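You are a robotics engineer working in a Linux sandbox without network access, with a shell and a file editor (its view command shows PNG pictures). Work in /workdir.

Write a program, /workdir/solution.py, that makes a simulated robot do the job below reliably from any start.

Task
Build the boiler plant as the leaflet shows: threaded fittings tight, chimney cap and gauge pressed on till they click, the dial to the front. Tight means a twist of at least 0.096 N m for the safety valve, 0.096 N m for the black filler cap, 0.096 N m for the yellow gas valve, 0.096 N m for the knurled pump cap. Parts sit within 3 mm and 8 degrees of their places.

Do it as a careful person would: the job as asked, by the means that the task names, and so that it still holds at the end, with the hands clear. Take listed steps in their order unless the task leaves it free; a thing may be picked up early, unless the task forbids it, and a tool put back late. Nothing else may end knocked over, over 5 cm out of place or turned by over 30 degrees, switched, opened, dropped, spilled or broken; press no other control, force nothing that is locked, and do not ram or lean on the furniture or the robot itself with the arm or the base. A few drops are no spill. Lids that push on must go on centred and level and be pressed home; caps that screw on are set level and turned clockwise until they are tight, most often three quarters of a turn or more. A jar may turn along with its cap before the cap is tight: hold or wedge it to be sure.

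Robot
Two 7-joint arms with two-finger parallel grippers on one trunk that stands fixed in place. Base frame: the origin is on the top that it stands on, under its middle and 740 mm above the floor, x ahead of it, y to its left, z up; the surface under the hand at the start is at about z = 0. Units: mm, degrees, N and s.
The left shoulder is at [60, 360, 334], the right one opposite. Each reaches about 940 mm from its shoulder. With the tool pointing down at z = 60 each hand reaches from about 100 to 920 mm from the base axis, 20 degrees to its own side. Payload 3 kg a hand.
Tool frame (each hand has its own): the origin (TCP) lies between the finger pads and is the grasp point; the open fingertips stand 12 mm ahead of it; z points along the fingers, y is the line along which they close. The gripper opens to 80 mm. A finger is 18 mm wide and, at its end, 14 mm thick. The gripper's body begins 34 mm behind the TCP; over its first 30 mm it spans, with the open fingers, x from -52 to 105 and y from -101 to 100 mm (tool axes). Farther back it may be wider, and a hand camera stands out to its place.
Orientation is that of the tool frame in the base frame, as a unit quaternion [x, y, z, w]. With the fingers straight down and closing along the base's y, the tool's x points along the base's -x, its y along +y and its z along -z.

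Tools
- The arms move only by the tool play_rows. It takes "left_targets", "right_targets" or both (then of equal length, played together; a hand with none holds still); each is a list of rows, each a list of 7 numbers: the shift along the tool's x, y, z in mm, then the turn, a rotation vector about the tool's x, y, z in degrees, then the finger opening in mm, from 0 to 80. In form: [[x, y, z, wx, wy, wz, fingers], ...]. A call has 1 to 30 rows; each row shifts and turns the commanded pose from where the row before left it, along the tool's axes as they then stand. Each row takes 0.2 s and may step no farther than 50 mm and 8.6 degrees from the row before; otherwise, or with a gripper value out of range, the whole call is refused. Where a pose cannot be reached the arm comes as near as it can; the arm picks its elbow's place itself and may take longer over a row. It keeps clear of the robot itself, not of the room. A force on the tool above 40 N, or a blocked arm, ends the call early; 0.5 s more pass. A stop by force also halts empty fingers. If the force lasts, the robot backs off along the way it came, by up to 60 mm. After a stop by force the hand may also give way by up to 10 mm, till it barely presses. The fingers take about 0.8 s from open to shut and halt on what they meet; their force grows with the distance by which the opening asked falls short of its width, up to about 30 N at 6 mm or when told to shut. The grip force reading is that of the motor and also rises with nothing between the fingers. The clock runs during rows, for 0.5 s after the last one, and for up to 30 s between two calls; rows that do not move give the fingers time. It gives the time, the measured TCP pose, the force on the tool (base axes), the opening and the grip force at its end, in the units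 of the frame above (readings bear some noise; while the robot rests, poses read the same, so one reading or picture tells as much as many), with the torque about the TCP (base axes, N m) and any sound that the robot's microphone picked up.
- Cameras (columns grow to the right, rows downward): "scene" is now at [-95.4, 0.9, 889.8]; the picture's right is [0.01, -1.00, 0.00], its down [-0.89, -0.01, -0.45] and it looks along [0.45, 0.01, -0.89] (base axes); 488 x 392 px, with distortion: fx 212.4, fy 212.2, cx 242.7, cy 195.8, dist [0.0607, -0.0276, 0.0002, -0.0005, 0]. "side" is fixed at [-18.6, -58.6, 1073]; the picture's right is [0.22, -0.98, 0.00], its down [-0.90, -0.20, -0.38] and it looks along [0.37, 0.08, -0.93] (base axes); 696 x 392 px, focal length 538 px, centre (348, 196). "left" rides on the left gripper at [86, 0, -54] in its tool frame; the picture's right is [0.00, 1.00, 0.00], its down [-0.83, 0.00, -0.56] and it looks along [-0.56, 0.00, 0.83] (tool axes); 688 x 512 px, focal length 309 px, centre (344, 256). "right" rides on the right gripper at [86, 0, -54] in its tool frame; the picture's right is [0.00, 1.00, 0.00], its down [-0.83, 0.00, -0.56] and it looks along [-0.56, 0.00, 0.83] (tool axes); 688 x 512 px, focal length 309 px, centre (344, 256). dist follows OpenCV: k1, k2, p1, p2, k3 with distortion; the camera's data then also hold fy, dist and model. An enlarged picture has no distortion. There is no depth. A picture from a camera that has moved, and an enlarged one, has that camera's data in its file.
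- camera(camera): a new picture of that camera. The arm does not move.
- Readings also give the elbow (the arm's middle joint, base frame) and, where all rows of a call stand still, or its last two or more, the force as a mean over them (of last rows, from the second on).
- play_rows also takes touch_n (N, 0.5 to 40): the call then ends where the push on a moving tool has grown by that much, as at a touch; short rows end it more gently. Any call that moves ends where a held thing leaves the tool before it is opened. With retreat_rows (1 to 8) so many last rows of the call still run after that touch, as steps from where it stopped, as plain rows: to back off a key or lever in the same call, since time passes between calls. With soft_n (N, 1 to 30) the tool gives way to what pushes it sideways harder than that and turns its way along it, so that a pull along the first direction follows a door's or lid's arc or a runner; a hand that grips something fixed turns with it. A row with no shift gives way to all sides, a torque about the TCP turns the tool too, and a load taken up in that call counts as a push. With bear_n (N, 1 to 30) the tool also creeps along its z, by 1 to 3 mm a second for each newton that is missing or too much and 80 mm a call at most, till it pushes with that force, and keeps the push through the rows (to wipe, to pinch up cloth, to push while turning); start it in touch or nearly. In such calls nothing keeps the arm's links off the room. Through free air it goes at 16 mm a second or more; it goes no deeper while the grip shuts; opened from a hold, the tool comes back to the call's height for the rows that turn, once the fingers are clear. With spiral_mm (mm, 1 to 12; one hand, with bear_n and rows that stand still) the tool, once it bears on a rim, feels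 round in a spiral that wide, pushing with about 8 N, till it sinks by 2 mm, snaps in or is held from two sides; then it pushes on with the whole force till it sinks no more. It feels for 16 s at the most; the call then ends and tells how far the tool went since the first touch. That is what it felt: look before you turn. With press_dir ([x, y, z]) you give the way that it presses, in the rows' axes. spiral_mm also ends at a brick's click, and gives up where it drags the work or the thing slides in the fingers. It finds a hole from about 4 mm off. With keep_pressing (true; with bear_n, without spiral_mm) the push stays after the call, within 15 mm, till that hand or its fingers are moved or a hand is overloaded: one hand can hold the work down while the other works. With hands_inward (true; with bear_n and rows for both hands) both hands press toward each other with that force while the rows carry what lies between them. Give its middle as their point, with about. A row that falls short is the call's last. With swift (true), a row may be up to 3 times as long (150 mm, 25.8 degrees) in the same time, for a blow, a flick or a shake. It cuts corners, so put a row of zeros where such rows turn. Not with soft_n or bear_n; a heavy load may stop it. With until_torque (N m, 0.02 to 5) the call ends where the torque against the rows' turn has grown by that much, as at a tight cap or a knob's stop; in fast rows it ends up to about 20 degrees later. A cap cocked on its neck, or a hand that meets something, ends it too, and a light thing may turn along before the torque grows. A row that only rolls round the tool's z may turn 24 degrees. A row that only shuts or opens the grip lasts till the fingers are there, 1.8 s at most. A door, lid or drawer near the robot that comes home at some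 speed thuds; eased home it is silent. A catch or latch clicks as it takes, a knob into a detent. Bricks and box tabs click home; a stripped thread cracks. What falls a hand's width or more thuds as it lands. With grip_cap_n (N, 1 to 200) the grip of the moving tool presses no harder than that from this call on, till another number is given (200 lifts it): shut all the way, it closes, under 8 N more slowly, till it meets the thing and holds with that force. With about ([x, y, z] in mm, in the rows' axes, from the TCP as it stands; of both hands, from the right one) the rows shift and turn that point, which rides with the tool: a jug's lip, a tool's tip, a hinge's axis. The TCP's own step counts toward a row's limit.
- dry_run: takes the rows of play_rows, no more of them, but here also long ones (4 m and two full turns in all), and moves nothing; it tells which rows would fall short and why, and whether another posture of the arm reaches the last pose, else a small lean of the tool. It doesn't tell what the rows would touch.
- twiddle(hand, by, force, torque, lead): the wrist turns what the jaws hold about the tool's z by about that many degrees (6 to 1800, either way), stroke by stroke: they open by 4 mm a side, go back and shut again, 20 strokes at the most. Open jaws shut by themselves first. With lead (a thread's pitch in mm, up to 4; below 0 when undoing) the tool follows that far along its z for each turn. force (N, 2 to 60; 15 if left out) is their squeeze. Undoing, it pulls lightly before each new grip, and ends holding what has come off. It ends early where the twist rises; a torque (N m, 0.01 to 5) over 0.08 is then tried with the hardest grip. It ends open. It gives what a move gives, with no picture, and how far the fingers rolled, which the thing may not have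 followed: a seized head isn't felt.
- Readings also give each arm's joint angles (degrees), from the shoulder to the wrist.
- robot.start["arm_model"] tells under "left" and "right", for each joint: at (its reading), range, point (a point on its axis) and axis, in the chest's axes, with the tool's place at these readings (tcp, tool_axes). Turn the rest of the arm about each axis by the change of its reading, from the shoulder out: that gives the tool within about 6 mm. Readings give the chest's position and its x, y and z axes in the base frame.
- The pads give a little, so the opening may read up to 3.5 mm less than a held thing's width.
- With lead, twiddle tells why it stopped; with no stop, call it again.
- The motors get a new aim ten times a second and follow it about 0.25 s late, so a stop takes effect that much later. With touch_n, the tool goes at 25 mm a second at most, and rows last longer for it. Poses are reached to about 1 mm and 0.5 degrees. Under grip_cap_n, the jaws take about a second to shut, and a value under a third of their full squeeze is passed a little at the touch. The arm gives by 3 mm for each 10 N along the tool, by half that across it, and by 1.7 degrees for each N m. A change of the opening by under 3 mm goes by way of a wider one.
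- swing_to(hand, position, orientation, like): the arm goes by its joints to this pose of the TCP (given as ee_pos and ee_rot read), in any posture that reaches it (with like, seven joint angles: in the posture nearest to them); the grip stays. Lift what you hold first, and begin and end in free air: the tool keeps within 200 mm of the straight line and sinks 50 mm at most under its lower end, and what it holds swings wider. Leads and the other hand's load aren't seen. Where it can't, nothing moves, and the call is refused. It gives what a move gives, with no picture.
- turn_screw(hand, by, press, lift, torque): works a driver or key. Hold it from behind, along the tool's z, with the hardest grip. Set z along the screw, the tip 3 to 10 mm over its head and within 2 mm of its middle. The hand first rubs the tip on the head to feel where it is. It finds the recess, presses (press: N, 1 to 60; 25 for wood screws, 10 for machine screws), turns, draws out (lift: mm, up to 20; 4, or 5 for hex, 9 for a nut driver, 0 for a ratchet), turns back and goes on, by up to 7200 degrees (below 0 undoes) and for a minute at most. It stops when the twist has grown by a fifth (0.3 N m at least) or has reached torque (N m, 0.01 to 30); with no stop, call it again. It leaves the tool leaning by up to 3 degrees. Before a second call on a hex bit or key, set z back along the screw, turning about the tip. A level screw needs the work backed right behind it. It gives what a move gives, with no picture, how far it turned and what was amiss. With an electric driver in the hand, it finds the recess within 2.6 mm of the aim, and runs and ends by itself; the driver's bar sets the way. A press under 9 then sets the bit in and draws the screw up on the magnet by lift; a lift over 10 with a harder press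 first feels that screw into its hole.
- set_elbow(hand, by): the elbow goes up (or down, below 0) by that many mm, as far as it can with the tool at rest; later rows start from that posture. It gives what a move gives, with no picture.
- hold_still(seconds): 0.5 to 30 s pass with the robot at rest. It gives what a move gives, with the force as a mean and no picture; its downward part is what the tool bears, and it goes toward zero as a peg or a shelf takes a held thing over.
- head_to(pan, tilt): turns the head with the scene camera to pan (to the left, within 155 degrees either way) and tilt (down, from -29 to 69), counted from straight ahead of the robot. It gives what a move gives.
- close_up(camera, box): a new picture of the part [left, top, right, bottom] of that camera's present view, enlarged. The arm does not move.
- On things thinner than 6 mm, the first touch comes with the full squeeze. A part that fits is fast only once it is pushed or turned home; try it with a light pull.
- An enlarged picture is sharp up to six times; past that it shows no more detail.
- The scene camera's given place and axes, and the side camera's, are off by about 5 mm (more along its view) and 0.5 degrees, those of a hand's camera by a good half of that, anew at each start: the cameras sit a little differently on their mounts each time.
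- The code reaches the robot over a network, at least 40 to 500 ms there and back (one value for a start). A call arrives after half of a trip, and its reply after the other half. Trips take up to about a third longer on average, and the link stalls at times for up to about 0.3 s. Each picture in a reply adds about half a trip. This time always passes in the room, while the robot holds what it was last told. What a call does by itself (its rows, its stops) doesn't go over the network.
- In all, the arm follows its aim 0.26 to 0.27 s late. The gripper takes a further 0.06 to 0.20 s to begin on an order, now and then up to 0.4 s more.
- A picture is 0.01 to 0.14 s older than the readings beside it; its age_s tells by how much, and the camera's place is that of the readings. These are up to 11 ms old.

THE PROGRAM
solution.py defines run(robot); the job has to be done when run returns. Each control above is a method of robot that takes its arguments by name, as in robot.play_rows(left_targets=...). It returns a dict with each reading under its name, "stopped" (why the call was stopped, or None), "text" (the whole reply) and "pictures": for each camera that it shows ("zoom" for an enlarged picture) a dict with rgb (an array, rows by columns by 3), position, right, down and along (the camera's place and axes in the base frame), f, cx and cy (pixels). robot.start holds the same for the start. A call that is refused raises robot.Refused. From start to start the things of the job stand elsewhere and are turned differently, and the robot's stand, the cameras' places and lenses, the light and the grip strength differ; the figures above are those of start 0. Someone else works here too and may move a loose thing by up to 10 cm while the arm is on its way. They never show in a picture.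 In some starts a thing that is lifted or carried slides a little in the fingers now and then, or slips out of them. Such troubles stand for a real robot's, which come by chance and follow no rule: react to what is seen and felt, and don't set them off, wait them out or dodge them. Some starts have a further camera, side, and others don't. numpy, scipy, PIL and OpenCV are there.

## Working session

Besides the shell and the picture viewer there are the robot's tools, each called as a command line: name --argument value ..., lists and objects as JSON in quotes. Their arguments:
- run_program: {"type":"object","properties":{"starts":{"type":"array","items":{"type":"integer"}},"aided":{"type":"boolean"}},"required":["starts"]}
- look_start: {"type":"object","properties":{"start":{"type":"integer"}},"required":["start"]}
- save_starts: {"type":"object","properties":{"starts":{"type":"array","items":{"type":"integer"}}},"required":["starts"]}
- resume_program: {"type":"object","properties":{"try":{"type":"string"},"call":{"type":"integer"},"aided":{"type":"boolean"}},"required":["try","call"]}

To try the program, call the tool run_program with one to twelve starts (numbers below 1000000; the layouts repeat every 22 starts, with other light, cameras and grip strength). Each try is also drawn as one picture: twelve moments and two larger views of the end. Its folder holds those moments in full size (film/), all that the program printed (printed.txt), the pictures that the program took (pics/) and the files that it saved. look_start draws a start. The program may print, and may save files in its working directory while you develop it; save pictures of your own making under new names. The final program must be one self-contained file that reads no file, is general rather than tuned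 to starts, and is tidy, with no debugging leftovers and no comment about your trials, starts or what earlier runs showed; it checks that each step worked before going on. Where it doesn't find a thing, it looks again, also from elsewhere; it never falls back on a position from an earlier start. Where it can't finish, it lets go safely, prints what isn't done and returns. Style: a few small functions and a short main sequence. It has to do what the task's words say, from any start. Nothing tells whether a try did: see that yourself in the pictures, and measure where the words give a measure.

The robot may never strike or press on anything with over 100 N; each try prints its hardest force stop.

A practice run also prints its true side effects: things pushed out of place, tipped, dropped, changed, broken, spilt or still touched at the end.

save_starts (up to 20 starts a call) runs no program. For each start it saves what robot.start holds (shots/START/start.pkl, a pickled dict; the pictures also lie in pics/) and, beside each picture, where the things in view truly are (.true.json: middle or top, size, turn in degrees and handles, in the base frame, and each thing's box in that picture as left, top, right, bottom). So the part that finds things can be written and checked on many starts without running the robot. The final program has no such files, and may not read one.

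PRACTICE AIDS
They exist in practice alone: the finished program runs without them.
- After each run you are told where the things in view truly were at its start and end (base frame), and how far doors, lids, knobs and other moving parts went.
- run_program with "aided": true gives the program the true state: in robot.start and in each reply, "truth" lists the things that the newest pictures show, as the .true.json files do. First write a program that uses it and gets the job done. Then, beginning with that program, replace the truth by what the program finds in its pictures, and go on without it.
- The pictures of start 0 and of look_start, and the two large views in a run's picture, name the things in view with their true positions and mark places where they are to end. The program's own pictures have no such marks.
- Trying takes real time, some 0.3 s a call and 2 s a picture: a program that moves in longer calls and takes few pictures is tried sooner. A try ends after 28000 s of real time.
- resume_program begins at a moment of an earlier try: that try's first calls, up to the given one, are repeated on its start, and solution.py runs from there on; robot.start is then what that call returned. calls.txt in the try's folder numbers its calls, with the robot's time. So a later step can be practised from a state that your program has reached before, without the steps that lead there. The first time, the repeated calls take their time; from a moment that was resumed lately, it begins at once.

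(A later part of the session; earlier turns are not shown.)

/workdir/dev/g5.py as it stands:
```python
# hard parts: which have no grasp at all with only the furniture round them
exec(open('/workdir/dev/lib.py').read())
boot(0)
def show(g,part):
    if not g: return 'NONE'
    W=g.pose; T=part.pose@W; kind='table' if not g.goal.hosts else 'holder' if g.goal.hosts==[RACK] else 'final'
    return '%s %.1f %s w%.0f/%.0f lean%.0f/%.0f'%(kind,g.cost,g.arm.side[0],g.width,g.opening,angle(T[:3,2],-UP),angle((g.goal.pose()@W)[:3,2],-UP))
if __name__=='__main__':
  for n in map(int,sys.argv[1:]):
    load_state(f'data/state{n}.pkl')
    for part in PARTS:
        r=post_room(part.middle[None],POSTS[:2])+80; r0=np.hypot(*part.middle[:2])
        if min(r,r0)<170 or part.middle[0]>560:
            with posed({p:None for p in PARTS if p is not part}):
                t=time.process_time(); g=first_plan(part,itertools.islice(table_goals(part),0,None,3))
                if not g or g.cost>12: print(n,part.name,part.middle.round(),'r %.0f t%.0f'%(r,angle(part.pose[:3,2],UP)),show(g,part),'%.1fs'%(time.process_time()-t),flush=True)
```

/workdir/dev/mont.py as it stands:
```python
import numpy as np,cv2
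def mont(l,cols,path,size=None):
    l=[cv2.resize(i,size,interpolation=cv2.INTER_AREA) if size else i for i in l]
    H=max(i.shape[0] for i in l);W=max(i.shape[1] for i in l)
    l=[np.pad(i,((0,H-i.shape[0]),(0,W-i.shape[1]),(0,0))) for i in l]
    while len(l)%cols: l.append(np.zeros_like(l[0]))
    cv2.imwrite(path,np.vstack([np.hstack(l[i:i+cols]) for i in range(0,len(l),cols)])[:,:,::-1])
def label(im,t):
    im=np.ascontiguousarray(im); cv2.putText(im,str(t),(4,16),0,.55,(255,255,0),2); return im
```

```bash
cd /workdir && cat src/60_grasp* && cat src/90_main*
```

```text
# ---------------------------------------------------------------- choosing grasps

Grasp = namedtuple("Grasp", "cost arm pose width opening goal stroke", defaults=[None, 0])
Goal = namedtuple("Goal", "pose hosts depth finish")
RELEASE, BARRED = np.array([0, 5]), 100
CHANCE = np.random.default_rng(1)


def ticks(half, step):
    return np.arange(-(half // step), half // step + 1) * step


def firmness(on_pad):
    """How widely (mm) a pad bears on a face, given by its points (x, z) from the pad's middle."""
    weight = np.clip((9 - abs(on_pad).max(2)) / 4, 0, 1)[..., None]
    share = weight / (weight.sum(1, keepdims=True) + 1e-6)
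    scatter = ((share * on_pad ** 2).sum(1) - (share * on_pad).sum(1) ** 2).sum(1)
    return np.minimum(np.sqrt(scatter + 0.5), 4.5) * weight.max((1, 2))


def pad_places(face, points, width):
    """Where (x, z) the pads can close on a face with the hand clear of these points; how firm, also after a slide."""
    size, out = np.linalg.norm(face, axis=1).max(), abs(points[:, 1]) - width / 2
    across = ticks(size + 7, 1.3 + size / 12)
    x, central = points[:, 0] - across[:, None], abs(points[:, 1]) < 24
    fingers, palm = (abs(x) < 10.5) & (out > 0.6) & (out < 34), abs(x) < 21
    box, camera = central & (abs(x + 36) < 19), central & (abs(x - 92) < 20)
    deepest = (points[:, 2] + np.select([fingers, palm, box, camera], [-13, 33.2, 39.5, 43], 999)).min(1)
    places = np.stack(np.broadcast_arrays(across[:, None], np.minimum(across - 3, deepest[:, None])), -1).reshape(-1, 2)
    on_pad = face[:, ::2] - places[:, None] - [0, 3]
    return places, firmness(on_pad), firmness(on_pad + [0, 7])


@lru_cache(None)
def holds(part):
    """Tool poses, in a part's frame, that hold it: each with its width, its flaw and a number for its direction."""
    found, skin = [], part.shape.skin(1.5 + part.shape.radius / 40)
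    flips = turn("z", [0] if part.round else [0, 180])
    for (centre, width, high, broad), tilt, flip in itertools.product(part.grips, range(-175, 181, 5), flips):
        turned = turn("y", tilt) @ TOOL_DOWN @ flip
        face = [(x, 0, z) for x in ticks(broad, 1 + broad / 6) for z in ticks(high, 1 + high / 8)]
        places, firm, slid = pad_places(carry(inv(turned), face), carry(inv(centre @ turned), skin), width)
        places, firm = places[firm > 0.8], (0.7 * firm + 0.3 * np.minimum(firm, slid))[firm > 0.8]
        tools = turned @ frame(np.insert(places, 1, 0, axis=1))
        flaw = 7 / firm + abs(tools[:, 0, 3]) * (0.05 + part.shape.area / 15000) + max(width - 66, 0) / 4
        drawn_back = tools[:, :3, 3] * -np.sign(turned[:3, 2].round(3))
        better = (drawn_back >= drawn_back[:, None] - 1).all(2) & (flaw < flaw[:, None] + 0.03)
        rank = flaw - 0.02 * drawn_back.sum(1) + np.arange(len(flaw)) * 1e-7
        keep = ~(better & (rank < rank[:, None])).any(1)
        found.append(np.broadcast_arrays(width, flaw[keep], len(found)) + (centre @ tools[keep],))
    return [np.concatenate(column) for column in zip(*found)]


def lean_costs(poses, tools, widths):
    """For each hold (rows) and each pose of the part (columns), what the tool's lean costs; the table bars some."""
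    x, y, z, height = np.moveaxis(poses[:, 2] @ tools, 2, 0)
    lowest = np.minimum.reduce([12 * z - 9 * abs(x) - (widths[:, None] / 2 + 17) * abs(y),
                                -36 * z - 18 * abs(x) - 99 * abs(y), 100 * x - 50 * z - 22 * abs(y)])
    return 4 * (1 + z) + 2 * abs(x) + 5 * abs(y) + BARRED * ((z > -0.35) | (height + lowest < 0.9))


def plainly_blocked(tools, widths, relief):
    """At which tool poses some corner of the hand, with its fingers at these widths, is in a thing or a post."""
    points = HAND_CORNERS + widths[:, None, None] / 2 * np.sign(HAND_CORNERS) * [0, 1, 0] * (HAND_CORNERS[:, 2:] > -30)
    points = carry(tools.astype("f4"), points.astype("f4"))
    blocked = relief.depth(points, 0).max(1) > 0
    near = ~blocked & (post_room(tools[:, None, :3, 3]) < 130)
    blocked[near] = post_room(points[near]) < POST_GAP
    return blocked


def reach_costs(poses, tools, widths, leans, kinds, relief):
    """These lean costs plus the strain, for each arm; for the strain, holds of one direction count alike."""
    k, t = np.nonzero(leans < BARRED)
    leans[k, t] += BARRED * plainly_blocked(poses[t] @ tools[k], widths[k], relief)
    k, t = np.nonzero(leans < BARRED)
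    _, first, same = np.unique(kinds[k] * len(poses) + t, return_index=True, return_inverse=True)
    costs = np.array([leans, leans])
    for arm, cost in zip(ARMS, costs if len(k) else []):
        strain = arm.strain(poses[t[first]] @ tools[k[first]], relief)[1][same]
        cost[k, t] += strain + BARRED * (strain > 8)
    return costs


def room_costs(tools, openings, relief, wanted=True):
    """For each wanted tool pose, what the nearness of things to the hand costs, with its fingers at these openings."""
    room, free = np.zeros(len(tools)), np.ones(len(tools), bool) & wanted
    fingers = np.concatenate([finger_points(opening) for opening in openings])
    room[free] = relief.room(tools[free], fingers)
    near = (room > 0.9) & (post_room(tools[:, None, :3, 3]) < 150)
    if near.any():
        room[near] = np.minimum(room[near], post_room(carry(tools[near], np.r_[fingers, BODY_POINTS][::2])) - POST_GAP)
    room[room > 0.9] = np.minimum(room[room > 0.9], 0.6 * relief.room(tools[room > 0.9], SWEPT_POINTS) + 0.2)
    return np.where(room > 0.9, 5 / room.clip(0.9), BARRED)


def with_room_to_turn(costs, goal):
    """Costs of stances round a part's axis, raised for a part to be screwed where the hand can't turn clockwise."""
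    ahead = [np.roll(costs, k, -1).clip(0, 12) for k in range(costs.shape[-1] // 6 + 1)]
    return costs + (np.mean(np.maximum.accumulate(ahead), axis=0) - ahead[0]) / 2 * (goal.finish == "screw")


def plan(part, goal, limit, relief, whim):
    """The cheapest grasp under a limit with which an arm can take a part to a goal."""
    twins = turn("z", np.degrees(np.arctan2(part.pose[2, 1], part.pose[2, 0])) * part.round) @ part.twins
    (widths, flaws, kinds, tools), both = holds(part), (part.pose @ twins, goal.pose() @ part.twins)
    leans = [lean_costs(poses, tools, widths) for poses in both]
    keep = flaws + leans[0].min(1) + leans[1].min(1) + 2 < limit
    widths, flaws, kinds, tools = widths[keep], flaws[keep], kinds[keep], tools[keep]
    taking, setting = (reach_costs(poses, tools, widths, lean[keep], kinds, relief) for poses, lean in zip(both, leans))
    taking += flaws[:, None] + whim * CHANCE.random((2, kinds.max(initial=0) + 1, len(twins)))[:, kinds]
    floors, best, budget = (taking.min(2) + setting.min(2)).min(0) + 1.5, None, 600
    for k in np.argsort(floors):
        budget -= 10 if best else 1
        if floors[k] > limit or budget < 0:
            break
        room = room_costs(both[1] @ tools[k], widths[k] + RELEASE, relief, setting[:, k].min(0) < limit)
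        costs = taking[:, k] + with_room_to_turn(setting[:, k] + room, goal).min(1, keepdims=True)
        for opening in np.minimum(widths[k] + [16, 7], 80):
            total = costs + 8 / (opening - widths[k])
            total += room_costs(both[0] @ tools[k], [opening, widths[k]], relief, total.min(0) < limit)
            side, twin = np.unravel_index(total.argmin(), total.shape)
            if total.min() < limit:
                limit = total.min()
                best = Grasp(limit, ARMS[side], twins[twin] @ tools[k], widths[k], opening, goal)
    return best


def first_plan(part, goals, whim=0):
    """The cheapest grasp toward the first of these goals that there is one for."""
    relief = Relief([part])
    plans = (plan(part, goal, limit + whim, relief, whim) for goal in goals for limit in (7, 30))
    return next(filter(None, plans), None)


def turning_grasp(part, whim):
    """The grasp that gives a part on its thread the longest and safest strokes."""
    (widths, flaws, kinds, tools), relief = holds(part), Relief([part])
    stances, strokes = shift(*part.pose[:2, 3], part.place[2, 3]) @ turn("z", range(0, -360, -3)), np.arange(3, 112, 3)
    flaws = flaws + whim * CHANCE.random(len(flaws)) + 4 * (widths.max() - widths)
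    leans = lean_costs(stances, tools, widths) + flaws[:, None]
    best, limit = None, 40

    def totals(costs):
        worst = np.maximum.accumulate([np.roll(costs, -k, -1) for k in range(len(strokes) + 1)])[1:]
        return worst.T + 150 / strokes

    for k in np.argsort(leans[:, 0]):
        if leans[k, 0] + 3 > limit:
            break
        costs = leans[k] + room_costs(stances @ tools[k], widths[k] + RELEASE, relief)
        for arm in ARMS if totals(costs).min() < limit - 0.3 else []:
            strain = arm.strain(stances @ tools[k], relief)[1]
            total = totals(costs + strain + BARRED * (strain > 8))
            if total.min() < limit:
                (stance, stroke), limit = np.unravel_index(total.argmin(), total.shape), total.min()
                pose = inv(part.pose) @ stances[stance] @ tools[k]
                best = Grasp(limit, arm, pose, widths[k], widths[k] + RELEASE[1], stroke=strokes[stroke])
    return best


def final_goal(part):
    return Goal(lambda: shift(z=part.thread) @ part.place, part.hosts, part.depth - part.thread, part.finish)


def holder_goals(part):
    """The part's holder, if it has one, that is free, and the part does not stand upright in or near it."""
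    if part.holder is None or apart(part.pose, RACK.pose @ part.holder)[0] < 6 * part.pose[2, 2]:
        return []
    free = Relief([part, RACK]).depth(carry(RACK.pose @ part.holder, part.shape.cloud), 3).max() < 0
    return [Goal(lambda: RACK.pose @ part.holder, [RACK], 8, None)] * int(free)


def free_spots(part):
    """Three flat spots with room round them for the hand, between the boards' outer ends, and out of the way."""
    ends = np.concatenate([carry(board.pose, board.shape.corners)[:, 1] for board in (BOARD, RACK)])
    spots = bench_grid(15, (200, ends.min()), (570, min(ends.max(), BENCH[1, 1] - 70))).reshape(-1, 3)
    relief, ring = Relief([part]), bench_grid(12, (-132, -132), (133, 133)).reshape(-1, 3)
    spots[:, 2] = relief.depth(spots, 0)
    reach, heights = np.linalg.norm(ring, axis=1), relief.depth(spots[:, None] + ring, 5)
    cost = np.sqrt((np.maximum(heights + 10 - reach / 20, 0) ** 2).mean(1)) + abs(spots - [350, 0, 0]).sum(1) / 100
    under = relief.depth(spots[:, None] + min(part.shape.radius + 3, 75) * np.r_[SIGHTS, SIGHTS / 2] * [1, 1, 0], 0)
    cost += np.maximum(170 - post_room(spots[:, None]), 0) / 5
    cost += BARRED * ((abs(under) > 0.6).any(1) | (spots[:, 2] > 11))
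    cost += BARRED * (abs(carry(inv(PLATE.pose), spots)) < np.add([160, 110, 99], part.shape.radius)).all(1)
    for awaited in {*loose()[:1]} - {part}:
        cost += np.maximum(280 - np.linalg.norm(spots - awaited.middle, axis=1), 0) / 8
    for _ in range(3):
        spot = spots[cost.argmin()]
        if cost.min() < BARRED:
            yield spot
        cost += BARRED * (np.linalg.norm(spots - spot, axis=1) < 130)


def laid_down(part, sides):
    """Poses in which a part, turned as one of these sides and then headed any way, rests flat at a free spot."""
    relief = Relief([part])
    for side, spot, heading in itertools.product(sides, free_spots(part), range(0, 360, 45)):
        pose = turn("z", heading) @ side @ frame(-part.shape.middle)
        corners = carry(pose, part.shape.corners)
        flat = abs(relief.depth(spot + corners * [1, 1, 0], 2)).max() < 0.6
        if flat and not (heading and part.round and side[2, 2] > 0.99):
            yield frame(spot - UP * corners[:, 2].min()) @ pose


def table_goals(part):
    """Goals at free spots for a part: upright ones, then lying ones, or for one on its head, tipping ones."""
    lying = SIDES[2:{1: 6, 2: 4}.get(len(part.twins), 3)]
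    lying = turn("y", 120) if part.pose[2, 2] < -0.8 else lying[np.argmax(lying[:, 2, :3] @ part.pose[2, :3])]
    for pose in laid_down(part, [HERE] if part.pose[2, 2] > 0.8 else [HERE, lying]):
        if same_pose(part, pose, part.pose) > 10:
            yield Goal(lambda pose=pose: pose, [], 0, None)


def leads_on(part, goal):
    """Whether a part that has come to this goal could go on to its place or its holder, or be stood up."""
    with posed({part: shift(z=-1.2) @ goal.pose()}):
        upright = itertools.islice(table_goals(part), 0 if part.pose[2, 2] > 0.8 else 2)
        return first_plan(part, [final_goal(part), *holder_goals(part), *upright])


def can_take(part):
    return plan(part, Goal(lambda: part.pose, [], 0, None), 60, Relief([part]), 0)


def straddles(part, grasp):
    """Whether the open fingers pass on either side of a part."""
    x, y, z = carry(inv(grasp.pose), part.shape.cloud).T
    return not ((abs(x) < 8) & (z < 12) & (abs(abs(y) - grasp.opening / 2 - 7) < 7.5)).any()


def grasps_aside(part, whim, anyhow, holder):
    """Grasps that take a part to its holder or to a free spot; unless anyhow, those from which it can go on."""
    for goal in itertools.chain(holder_goals(part) if holder else [], table_goals(part)) if can_take(part) else []:
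        grasp = first_plan(part, [goal], whim)
        if grasp and (anyhow or goal.hosts or part.pose[2, 2] < -0.8 or leads_on(part, goal)):
            yield grasp


def grasp_aside(part, whim, anyhow=False):
    """The first grasp aside. A part that lies too low or too near a post is taken with the pads' edges:
    the grasp is chosen as if it lay a little higher and farther out.
    """
    actual, from_posts = part.pose, part.middle[:2] - POSTS[:, :2]
    outward = unit(from_posts[np.linalg.norm(from_posts, axis=1).argmin()])
    offsets = itertools.product((0, 2, 3.5, 5, 7, 9) if post_room(part.middle[None]) < 85 else (0,), (0, 1.2, 2.2))
    for out, up in sorted(offsets, key=lambda offset: offset[0] + 4 * offset[1]):
        with posed({part: shift(*out * outward, up) @ actual}):
            for grasp in itertools.islice(grasps_aside(part, whim, anyhow, not out + up), 3):
                grasp = grasp._replace(pose=inv(actual) @ part.pose @ grasp.pose)
                if not out + up or straddles(part, grasp):
                    return grasp
    return None


def next_grasp(part, whim):
    return first_plan(part, [final_goal(part)], whim) or grasp_aside(part, whim)


def stance(arm, part, hold, opening, goal, relief):
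    """The turn about its axis with which a part so held is best set at a goal, and what that costs."""
    tools = (turn("z", range(0, 360, 5)) if part.round else part.twins) @ inv(hold)
    poses = goal.pose() @ tools
    costs = room_costs(poses, opening + RELEASE, relief)
    costs += (costs >= BARRED) * -relief.room(poses, hand_points(opening)).clip(max=1) * 10
    costs = with_room_to_turn(costs + arm.strain(poses, relief)[1] + 5 * abs(poses[:, 2, 1]), goal)
    return tools[costs.argmin()] @ hold, costs.min()


def blockers(part, whim):
    """Loose parts that keep the hand from a part: of its nearest neighbours, as few as will do."""
    others = sorted(set(loose()) - {part}, key=lambda each: apart(each.pose, part.pose)[0] - each.shape.radius)
    for count in (1, 3, 6, len(others)):
        poses = {each: each.pose for each in others[:count]}
        with posed(dict.fromkeys(poses)):
            grasp, relief = next_grasp(part, whim), Relief([part])
        if grasp:
            twist, _ = stance(grasp.arm, part, inv(grasp.pose), grasp.width, grasp.goal, relief)
            tools = np.array([part.pose, grasp.goal.pose() @ twist]) @ grasp.pose
            alone = [Relief(standing())] + [Relief(standing(), [item]) for item in poses.items()]
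            least, *costs = [sum(room_costs(tools, [grasp.opening], one) + grasp.arm.strain(tools, one)[1])
                             for one in alone]
            return [each for each, cost in zip(poses, costs) if cost > least + 4] or [others[np.argmax(costs)]]
    return []


def in_the_way(part):
    """Whether a loose part lies on the bedplate, or so near that the plant would shut it in."""
    x, y, _ = abs(carry(inv(PLATE.pose) @ part.pose, part.shape.corners)).T
    gap = np.maximum(x - 140, y - 90).min()
    if not 5 < gap < 110:
        return gap <= 5
    with posed({}):
        for each in PARTS[:PARTS.index(part)]:
            each.pose = each.pose if each.built else each.place
        way_out = first_plan(part, [final_goal(part), *itertools.islice(table_goals(part), 1)])
    return not way_out or way_out.cost > 20


# ---------------------------------------------------------------- the job

SURVEY_POINTS = np.array([(230, -430, 0), (490, -400, 0), (440, -130, 0), (220, -150, 0),
                          (220, 150, 0), (440, 130, 0), (490, 430, 0), (230, 470, 0)])


def survey_table():
    return survey(SURVEY_POINTS, 100, [290, 340], [52, 62], 2)


def find_everything():
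    """Finds the boards, the leaflet and the bedplate from high up, then the parts from nearer."""
    views = survey(np.array([(360, 270, 0), (360, -270, 0)]), 280, [420, 480], [55, 65, 75], 3)
    find_furniture(views)
    views += survey_table()
    for view in views:
        read_colours(view, [])
    LEAFLET.pose = improve(LEAFLET, LEAFLET.pose[None], views, [8, 15, 0, 0, 0, 2])[0][0]
    fit_outlines(dict.fromkeys(FURNITURE, FLAT), views, [8, 4, 2], play(3, 3, 0.3, 0.3), 200)
    find_parts(PARTS, views)


def search(part):
    """Looks for a part round where it last was, then for all loose parts on the whole table."""
    spot, part.pose, part.built = part.middle * [1, 1, 0], None, False
    views = survey([spot], 85, [250, 300], [50, 62, 74], 5)
    if not views or not find_parts([part], views, spot[:2] - 150, spot[:2] + 150):
        part.pose = None
        find_parts([part] + [each for each in loose() if not near_its_place(each)], views + survey_table())
    note("SEARCHED", part.name, spot.round(), part.middle.round(), "%.2f %.2f" % part.trust)  # dev


def check_rack():
    """Finds the board with the holders anew, and the loose parts with it."""
    views = survey([RACK.middle], 100, [340, 420], [52, 62], 4)
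    fit_outlines({RACK: FLAT}, views, (25, 12, 6, 3))
    find_parts([part for part in loose() if not near_its_place(part)], views + survey_table())


def check_plant():
    """Finds the bedplate anew, with what is built on it, and unticks the parts that no longer sit right."""
    built, before = [part for part in PARTS if part.built], PLATE.pose
    views = survey([PLATE.middle + 30 * UP], 85, [290, 340], [45, 60], 4)
    if fit_outlines({PLATE: FLAT}, views, (6, 3, 1.5))[PLATE][0] < 0.27:
        find_plate(views)
    for part in built:
        part.pose = PLATE.pose @ inv(before) @ part.pose
    note("CHECK plate", off(PLATE, before))  # dev
    for part in built:
        if not (part is WING and PUMP_CAP.built or sits(part, views)):
            part.built = sits(part, look_at(part.middle, part.shape.radius + 18, [part]))


def move(part, views, choose_grasp, whim):
    """Takes a loose part where the chosen grasp leads; tells whether there was one."""
    settle(part, views)
    grasp = come_over(part, choose_grasp, whim)
    if grasp:
        take_hold(part, grasp, views)
        lift(grasp.arm, part)
        put(grasp.arm, grasp.goal)
    return grasp


def advance(part, setbacks):
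    """Looks at a part and does what is due: ticks it off, tightens it or moves it. Returns what is in its way."""
    views = look_at(part.middle, part.shape.radius + 18, [part])
    if not sits(part, views) or part.finish == "click" and not part.fast:
        if not move(part, views, grasp_aside if setbacks % 4 == 3 else next_grasp, setbacks):
            return blockers(part, setbacks)
    elif part.finish == "screw" and not part.fast:
        tighten(part, views, setbacks)
    else:
        part.built = True
        for arm in ARMS:
            arm.refused.clear()
    return []


def set_back():
    """Sets a part that is still held down again as it lay: where it was taken from, else at a free spot."""
    for arm in [arm for arm in ARMS if arm.load]:
        for pose in [arm.origin, *laid_down(arm.load, [frame(rot=arm.origin[:3, :3])])]:
            with suppress(OutOfReach):
                return put(arm, Goal(lambda: pose, [], 8, None))
        raise Trouble(f"the {arm.load.name} cannot be set down")


def attempt(step, *arguments):
    """Runs a step; after trouble, frees the hands and finds what has gone astray. Tells whether all went well."""
    try:
        step(*arguments)
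        return True
    except Trouble as trouble:
        note("TROUBLE", trouble)  # dev
        lost = [trouble.thing] if isinstance(trouble, Lost) else []
    try:
        set_back()
    except Lost as trouble:
        lost.append(trouble.thing)
    if RACK in lost:
        check_rack()
    elif lost:
        check_plant()
    for thing in lost:
        if thing in PARTS and not thing.built:
            search(thing)
    return False


def set_aside(part, whim):
    if not move(part, look_at(part.middle, part.shape.radius + 18, [part]), partial(grasp_aside, anyhow=True), whim):
        raise Trouble(f"the {part.name} cannot be moved aside")


def clear_away(parts):
    """Moves these parts out of the way; one that resists is tried again after the others."""
    for whim in range(3):
        parts = [part for part in parts if not attempt(set_aside, part, whim)]


def build_step(part, tries):
    clear_away(advance(part, max(tries - 2, 0)))


def build():
    """Fits the parts in the leaflet's order, till a last look at the whole finds each in its place."""
    tries = Counter()
    if not LEFT_SADDLE.built:  # dev
        clear_away([part for part in PARTS if in_the_way(part)])
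    while not all(part.built for part in PARTS):
        part = next(part for part in PARTS if not part.built)
        if tries[part] > 14:
            raise Trouble(f"the {part.name} could not be fitted")
        attempt(build_step, part, tries[part])
        tries[part] += 1
        checkpoint(part)  # dev
        if all(part.built for part in PARTS):
            check_plant()


def run(robot):
    robot = Counted(robot)  # dev
    READINGS.update(robot.start)
    ARMS[:] = [Arm(robot, "left"), Arm(robot, "right")]
    try:
        if not resume(robot):  # dev
            find_everything()
            checkpoint(None)  # dev
        build()
    except (Trouble, robot.Refused) as trouble:
        print("Stopped:", trouble)
        with suppress(Trouble, robot.Refused):
            set_back()
    for arm in ARMS:
        with suppress(Trouble, robot.Refused):
            arm.park(Relief(floor=85))
    undone = [part.name for part in PARTS if not part.built]
    print("Not done: " + ", ".join(undone) if undone else "The boiler plant is built.")
```

```bash
cd /workdir && grep -n "2423\|242[0-9]\.\|241[0-9]\.\|243[0-9]\." runs/038_start60/log.txt | cut -c1-260 | head -50; cat dev/m_t5.py
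```

```text
1652:[3735 cpu 171 t2411.1]   play r 30  [ 320.8 -359.7  158.1] F [ 0.   0.2 -0.5] T [ 0.01  0.03 -0.01] w 29.0 
1653:[3735 cpu 171 t2411.1] travel right 1.43 0.31 [  31.  -15.  -33.  160.   -8.   63. -173.]
1654:[3737 cpu 171 t2411.1] view 236 right f 1599 [ 425.37 -362.96  166.62]
1655:[3740 cpu 171 t2414.6]   play r 12  [ 252.  -539.1  201. ] F [-0.5 -0.5 -0.8] T [ 0.04  0.03 -0.04] w 29.0 
1656:[3740 cpu 171 t2414.6] travel right 2.19 0.44 [  -5.  -30.  -49.  160.   -8.   68. -145.]
1657:[3741 cpu 171 t2414.6] view 237 right f 1841 [ 276.52 -641.46  208.6 ]
1658:[3741 cpu 172 t2414.6]   choose pump ram [ 202.22 -359.22   22.79] tilt 0 0.64 1.01 0.33 t0 | 0.65 0.98 0.33 t0
1659:[3741 cpu 172 t2414.6]   flip [126, -2]
1660:[3741 cpu 172 t2414.6] inspect pump ram 0.64 0.33 [ 202. -359.   23.] tilt 0 d[ 0.16 -0.06 -0.23] tilt 0.5 yaw 1.7
1661:[3742 cpu 172 t2414.6] PLAN pump ram 10.80 left 16 32 [ 0.1   0.03 42.79] lean 50 ['pump']
1662:[3745 cpu 172 t2420.3]   play r 20  [ 370.1 -579.7  358.9] F [-0.5  0.3  0.1] T [-0.03 -0.02  0.04] w 29.0 
1663:[3745 cpu 172 t2420.3] travel right 1.14 0.20 [-31. -31.  -4. 145.  -2.  66.   2.]
1664:[3748 cpu 172 t2423.7]   play l 32  [520.1 155.8 224.1] F [-0.8  0.9  0.1] T [-0.02 -0.01  0.02] w 31.7 row 15: the force on the tool passed its limit at 40 N ;  stops so far: 1, the hardest at 40 N
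1665:[3748 cpu 172 t2423.7] travel left 611.75 28.13 [-59.  60.  77. 116.  -5.  74.  48.]
1666:[3751 cpu 172 t2427.3]   play l 15  [368.1 584.7 356.9] F [ 0.1 -0.6  0.1] T [0.01 0.   0.01] w 31.7  stops so far: 1, the hardest at 40 N
1667:[3751 cpu 173 t2427.3] PLAN pump ram 11.81 right 16 32 [-0.11  0.   40.39] lean 50 ['pump']
1668:[3753 cpu 173 t2431.5]   play r 15  [ 224.  -360.3   59.6] F [ 0.  -0.6  0.5] T [-0.01  0.    0.  ] w 31.7  stops so far: 1, the hardest at 40 N
1669:[3753 cpu 173 t2431.5] travel right 1.73 0.23 [-12.  10.  10. 163.  -2.  57.   2.]
1670:[3755 cpu 173 t2431.5] view 238 right f 967 [ 213.1  -357.14  164.78]
1671:[3755 cpu 173 t2431.5] hover pump ram 0.63 84.00 d[-0.3   0.07 -0.21] tilt 0.1 yaw -0.0
1672:[3756 cpu 173 t2433.1]   play r 3  [ 221.4 -360.6   57.1] F [ 0.5 -0.5  0.6] T [-0.04 -0.02 -0.01] w 31.7  stops so far: 1, the hardest at 40 N
1673:[3757 cpu 173 t2435.2]   play r 8 {'touch_n': 5} [ 202.7 -357.8   39.3] F [-0.1 -0.1 -0.6] T [ 0.02  0.01 -0.02] w 31.7  stops so far: 1, the hardest at 40 N
1674:[3757 cpu 173 t2436.4]   play r 1  [ 202.7 -357.9   39.3] F [ 0.9 -0.4  0.3] T [0.01 0.03 0.  ] w 14.9  stops so far: 1, the hardest at 40 N
1675:[3757 cpu 173 t2436.4] gripped pump ram 14.9 16 0.87 -1.33 0.22 32.2
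1676:[3759 cpu 173 t2438.7]   play r 8 {'touch_n': 12} [ 202.8 -358.5   64.3] F [0.6 0.2 0.4] T [ 0.   -0.04 -0.04] w 14.9  stops so far: 1, the hardest at 40 N


def build():
    for k in range(5):
        note("ROUND", k)
        if attempt(set_aside, WATER_PIPE, 0):
            break
        b = blockers(WATER_PIPE, 0)
        note("BLOCKERS", [p.name for p in b])
        clear_away(b)
    v = look_at(WATER_PIPE.middle, 50, [WATER_PIPE])
    settle(WATER_PIPE, v)
```

```bash
cd /workdir && ls runs/038_start60 runs/038_start60/states | head -60; grep -n "242[0-9]\.[0-9]" runs/038_start60/calls.txt | cut -c1-400 | head; cat dev/lib.py | head -80; cat dev/g6.py
```

```text
runs/038_start60:
calls.txt
film
film.png
log.txt
pics
printed.txt
solution.py
states
views

runs/038_start60/states:
1122.pkl
1128.pkl
1160.pkl
1218.pkl
1224.pkl
1259.pkl
1265.pkl
1300.pkl
1306.pkl
1330.pkl
1349.pkl
1387.pkl
1393.pkl
1429.pkl
1435.pkl
200.pkl
207.pkl
257.pkl
290.pkl
296.pkl
326.pkl
332.pkl
362.pkl
368.pkl
399.pkl
446.pkl
452.pkl
489.pkl
532.pkl
538.pkl
571.pkl
579.pkl
610.pkl
616.pkl
651.pkl
657.pkl
694.pkl
700.pkl
72.pkl
730.pkl
736.pkl
771.pkl
777.pkl
808.pkl
814.pkl
850.pkl
856.pkl
909.pkl
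1232:1232 2420.3 s play_rows
1233:1233 2420.3 s dry_run
1234:1234 2423.7 s play_rows
1235:1235 2427.3 s play_rows
1236:1236 2427.9 s dry_run
import glob, sys, pickle, json, time
sys.path.insert(0,'/workdir/dev')
from mont import *
for _f in sorted(glob.glob('/workdir/src/*.py'))+['/workdir/dev/hooks.py']: exec(compile(open(_f).read(),_f,'exec'))
class Fake:
    def __init__(s,n=0): s.start=pickle.load(open(f'/workdir/shots/{n}/start.pkl','rb'))
def boot(n=0):
    r=Fake(n); READINGS.update(r.start); ARMS[:]=[Arm(r,'left'),Arm(r,'right')]; return r
BY={t.name:t for t in FURNITURE+PARTS}
def load_view(path):
    d=pickle.load(open(path,'rb')); v=View.__new__(View); v.__dict__.update(d); v.rgb=cv2.imdecode(d['png'],1); del v.png
    v.arm=ARMS[d['side']=='right']; return v
def load_views(run): return [load_view(p) for p in sorted(glob.glob(run+'/views/*.pkl'))]
_lv=load_view
def load_view(path):
    v=_lv(path)
    if hasattr(v,'parts'): v.robot_parts=[([PALM,FINGER,WRIST][k],p) for k,p in v.parts]
    else:
        v.robot_parts=[(PALM,v.hand)]+[(FINGER,p) for p in v.hand@finger_poses(v.opening)]
        v.arm_balls=np.concatenate([v.beside,POST_BALLS])
    return v
TRUE={'boiler bedplate':PLATE,'ceramic burner':BURNER,'copper boiler':BOILER,'steam dome':DOME,'black chimney':CHIMNEY,'red gas tank':GAS,'blue water tank':WATER,'hand pump':PUMP,'wing valve':WING,'pump ram':RAM,'yellow gas pipe':GAS_PIPE,'white feed pipe':FEED_PIPE,'blue water pipe':WATER_PIPE,'safety valve':SAFETY,'black filler cap':FILLER,'boiler saddle':LEFT_SADDLE}
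def truth(n):
    out={}
    for f in glob.glob(f'/workdir/shots/{n%22}/pics/*.true.json'):
        for t in json.load(open(f))['things']:
            if t['name'] not in TRUE: continue
            th=TRUE[t['name']]
            if th is LEFT_SADDLE and th in out and out[th]['centre']!=t['centre']: th=RIGHT_SADDLE
            out[th]=t
    return out
def true_pose(th,t): return frame(t['centre'])@turn('z',t['yaw'])@frame(-th.shape.middle)
def reset():
    BENCH[:]=[[70,-680],[725,760]]
    for t in FURNITURE+PARTS: t.pose=None
    for a in ARMS: a.mount=HERE
def draw(v,things=None,k=1):
    im=cv2.resize(v.rgb,None,fx=k,fy=k,interpolation=cv2.INTER_CUBIC) if k!=1 else v.rgb.copy()
    for t in things or standing():
        p,*_=visible_outline(t,v,2000)
        for u in (v.project(carry(t.pose,p))+.5)*k-.5: cv2.circle(im,tuple(int(round(x*8)) for x in u),4,(0,255,255),-1,16,3)
    return im
def crop(v,p,rad,things=None,px=200,tag=''):
    u=v.project(np.array([p],float))[0]; z=px/2/(rad*v.f/np.linalg.norm(p-v.eye))
    M=np.array([[-z,0,px/2+z*u[0]],[0,-z,px/2+z*u[1]]]); im=cv2.convertScaleAbs(cv2.warpAffine(v.rgb,M,(px,px),flags=cv2.INTER_CUBIC),alpha=1.25)
    for t in things or []:
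        q,*_=visible_outline(t,v,600)
        if len(q):
            for w in v.project(carry(t.pose,q))@M[:,:2].T+M[:,2]: cv2.circle(im,tuple(int(round(x*8)) for x in w),4,(0,255,255),-1,16,3)
    return label(im,tag) if tag else im
RUNS={0:'013_start0',2:'013_start2',**{n:f'014_start{n}' for n in (1,3,4,5,6,7,8,9,10,15,18,19)}}
def gainmap(v,m):
    g=GAINS[m][v.colours].reshape(v.rgb.shape[:2]); im=np.stack([np.clip(-g,0,1)*160,np.clip(g,0,1)*255,(v.colours.reshape(g.shape)>=COVERED*HUE_COUNT.prod())*120],-1)
    return (im*.75+v.rgb*.25).astype('u1')
exec(open('/workdir/dev/g5.py').read().split("if __name__")[0])
def breakdown(path,part,alone=False,top=4):
    load_state(path)
    if angle(part.pose[:3,2],UP)<4: part.pose=frame(part.middle)@turn('z',rotvec(part.pose)[2])@frame(-part.shape.middle)
    with posed({p:None for p in PARTS if p is not part and alone}):
        for p in PARTS[:PARTS.index(part)]*alone: p.pose=p.place
        relief=Relief([part])
        twins=turn("z", np.degrees(np.arctan2(part.pose[2, 1], part.pose[2, 0])) * part.round) @ part.twins
        widths,flaws,kinds,tools=holds(part); poses=part.pose@twins
        lean=lean_costs(poses,tools,widths); k,t=np.nonzero(lean<BARRED); T=poses[t]@tools[k]
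        print(path,part.name,len(tools),'holds',len(k),'poses', part.middle, part.pose[:3,0], part.pose[:3,2])
        pr=np.array([post_room(carry(T[i],hand_points(widths[k[i]]+7)))-POST_GAP for i in range(len(T))])
        rf=np.array([relief.room(T[i:i+1],finger_points(widths[k[i]]+7))[0] for i in range(len(T))]); rb=relief.room(T,SWEPT_POINTS)
        for arm in ARMS:
            ang,s0=arm.solve(T); _,s=arm.strain(T,relief)
            tot=s+flaws[k]+lean[k,t]+np.maximum(3-pr,0)*3+np.maximum(2-np.minimum(rf,rb),0)*10
            for i in np.argsort(tot)[:top]: print(' ',arm.side[0],'tot %.1f ik %.1f strain %.1f post %.1f fing %.1f body %.1f flaw %.1f w %.0f lean %.0f'%(tot[i],s0[i],s[i],pr[i],rf[i],rb[i],flaws[k[i]],widths[k[i]],angle(T[i,:3,2],-UP)),T[i,:3,3].round(),T[i,:3,0].round(1))
        t=time.process_time(); print('   =>',show(next_grasp(part,0),part),'%.0fs'%(time.process_time()-t))
if __name__=='__main__':
    for a in sys.argv[1:]:
        p,n,*alone=a.split(':'); breakdown(p,BY[n.replace('_',' ')],bool(alone))
```

```bash
cd /workdir && cat dev/hooks.py
```

```text
# dev hooks
import resource as _resource, time as _time, pickle as _pickle, os as _os
np.set_printoptions(suppress=True, linewidth=200, precision=2)
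_SEEN = Counter(); _T0 = _time.time(); _LOG = []; _COUNT = [0]; QUIET = False


def note(*words):
    text = " ".join(("%.2f" % w) if isinstance(w, (float, np.floating)) else str(w) for w in words)
    if _os.path.basename(_os.getcwd()) == "workdir":
        if not QUIET: print(text)
        return
    with open("log.txt", "a") as f:
        f.write("[%4d cpu%4d t%6.1f] %s\n" % (_time.time() - _T0, _time.process_time(), READINGS.get("time", 0), text))


def keep_view(view):
    _os.makedirs("views", exist_ok=True)
    view.number = _COUNT[0]; _COUNT[0] += 1
    d = {k: v for k, v in view.__dict__.items() if k not in ("arm", "rgb", "robot_parts", "colours")}
    d["parts"] = [([PALM, FINGER, WRIST].index(s), p) for s, p in view.robot_parts]
    d.update(side=view.arm.side, png=cv2.imencode(".png", view.rgb, [cv2.IMWRITE_PNG_COMPRESSION, 1])[1], mount=view.arm.mount,
             world={t.name: t.pose for t in FURNITURE + PARTS}, load=[(a.side, a.load and a.load.name, a.hold, a.pose) for a in ARMS])
    _pickle.dump(d, open("views/%04d.pkl" % view.number, "wb"))
    note("view", view.number, view.arm.side, "f", int(view.f), view.eye)


def save_state(path):
    _pickle.dump(dict(poses={t.name: t.pose for t in FURNITURE + PARTS}, built=[t.name for t in PARTS if t.built], fast=[t.name for t in PARTS if t.fast], mounts=[a.mount for a in ARMS],
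                      gains=[a.gains for a in ARMS], bench=BENCH.copy()), open(path, "wb"))


def load_state(path):
    d = _pickle.load(open(path, "rb"))
    for t in FURNITURE + PARTS:
        t.pose, t.built, t.fast = d["poses"].get(t.name), t.name in d["built"], t.name in d.get("fast", [])
    for a, m, g in zip(ARMS, d["mounts"], d["gains"]):
        a.mount, a.gains = m, g
    BENCH[:] = d["bench"]


class Counted:
    def __init__(self, robot):
        self.robot, self.start, self.count, self.Refused = robot, robot.start, 0, robot.Refused

    def __getattr__(self, name):
        def call(**kw):
            self.count += 1
            return getattr(self.robot, name)(**kw)
        return call


def off(part, pose):
    """Error of a part against a pose, for the log."""
    d = inv(pose) @ part.pose
    return "d%s tilt %.1f yaw %.1f" % (d[:3, 3].round(2), angle(d[:3, 2], UP), rotvec(d)[2])


def note_play(arm, rows, options):
    extra = [l for l in READINGS["text"].splitlines() if not l.startswith(("time", "left_", "right_", "chest", "head", "stopped", "left joints", "right joints"))]
    text = " ".join([READINGS["stopped"] or ""] + extra)
    for a, b in (("(the readings are from after the stop)", ""), ("the commanded pose is now the measured one", ""), ("the commanded pose now lies on the row's line, as far along as the tool got", ""), ("the force on the tool changed by as much as was asked", "touch"), ("stopped in ", ""), (" (left hand)", ""), (" (right hand)", "")):
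        text = text.replace(a, b)
    note("  play", arm.side[0], len(rows), options or "", arm.pose[:3, 3], "F", arm.reads("wrist_force"), "T", arm.reads("torque"), "w", arm.reads("opening"), text)


def note_dry(arm, reply, last, rows, pull):
    if "short" in reply:
        note("DRY", arm.side, rows, pull, last[:3, 3].round(), reply[reply.index("("):][:150].replace("the arm would ", "").replace("short by ", ""))


def checkpoint(part):
    _os.makedirs("states", exist_ok=True)
    count = getattr(ARMS[0].robot, "count", 0)
    save_state("states/%d.pkl" % count)
    note("CHECKPOINT", count, part and part.name, part and part.built, "rss", _resource.getrusage(0).ru_maxrss // 1024)
    _SEEN[part] += 1
    if part is BOILER and part.built and _os.path.exists("/workdir/omit") and not _SEEN["omitted"]:
        _SEEN["omitted"] = 1
        n = int(_os.getcwd().split("start")[-1].split("_")[0]) % 22
        omit = [p for p in (FILLER, SAFETY, CHIMNEY, DOME, GAUGE, CHIMNEY_CAP, GAS_VALVE) if (n, p) not in ((4, DOME), (15, SAFETY))]
        for p in omit:
            for tag in ("real", "ghost"):
                if tag == "ghost":
                    if p is GAS_VALVE:
                        continue
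                    p.pose = p.place
                clone = Thing.__new__(Thing)
                clone.name, clone.shape, clone.pose, clone.twins = tag + p.name, p.shape, p.pose, p.twins
                FURNITURE.append(clone)
            PARTS.remove(p)
    if part and part.built and _os.path.exists("/workdir/until") and part.name == open("/workdir/until").read().strip():
        raise Trouble("dev until")
    if _os.path.exists("/workdir/limits"):
        most, minutes = map(int, open("/workdir/limits").read().split())
        if part and not part.built and _SEEN[part] > most or READINGS["time"] - ARMS[0].robot.start["time"] > minutes:
            raise Trouble("dev limit")
        if part and not part.built and _SEEN[part] == most:
            note("GIVEUP", part.name)
            part.built = True


def resume(robot):
    """Dev: /workdir/resume.txt names a state file for resumed tries; /workdir/skip skips the survey where it is known."""
    n = int(_os.getcwd().split("start")[-1].split("_")[0])
    if robot.start["time"] > 1:
        path = [l.strip() for l in open("/workdir/resume.txt") if f"start{n}/" in l][-1]
        robot.count = int(path.split("/")[-1][:-4])
        load_state("/workdir/" + path)
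        for a in ARMS:
            a.opening = float(a.reads("opening"))
        return True
    if _os.path.exists("/workdir/skip") and _os.path.exists(f"/workdir/data/state{n}.pkl"):
        load_state(f"/workdir/data/state{n}.pkl")
        return True
    return False


def MARGIN_TEST(arm, grasp, start, centre, turned):
    if not _os.path.exists("/workdir/margin"):
        return
    for level in (0.14, 0.17, 0.2, 0.25):
        arm.grip(grasp.opening)
        arm.follow(arc(nudge(start, [0, 0, 0, 0, 0, -turned], centre), centre, -turned))
        arm.grip(0)
        stopped = arm.follow(arc(arm.pose, centre, min(grasp.stroke, 30)), until_torque=level)
        turned = rotvec(start @ inv(arm.pose))[2]
        note("margin", level, bool(stopped), turned, arm.reads("grip_force"))
        if not stopped:
            break
```

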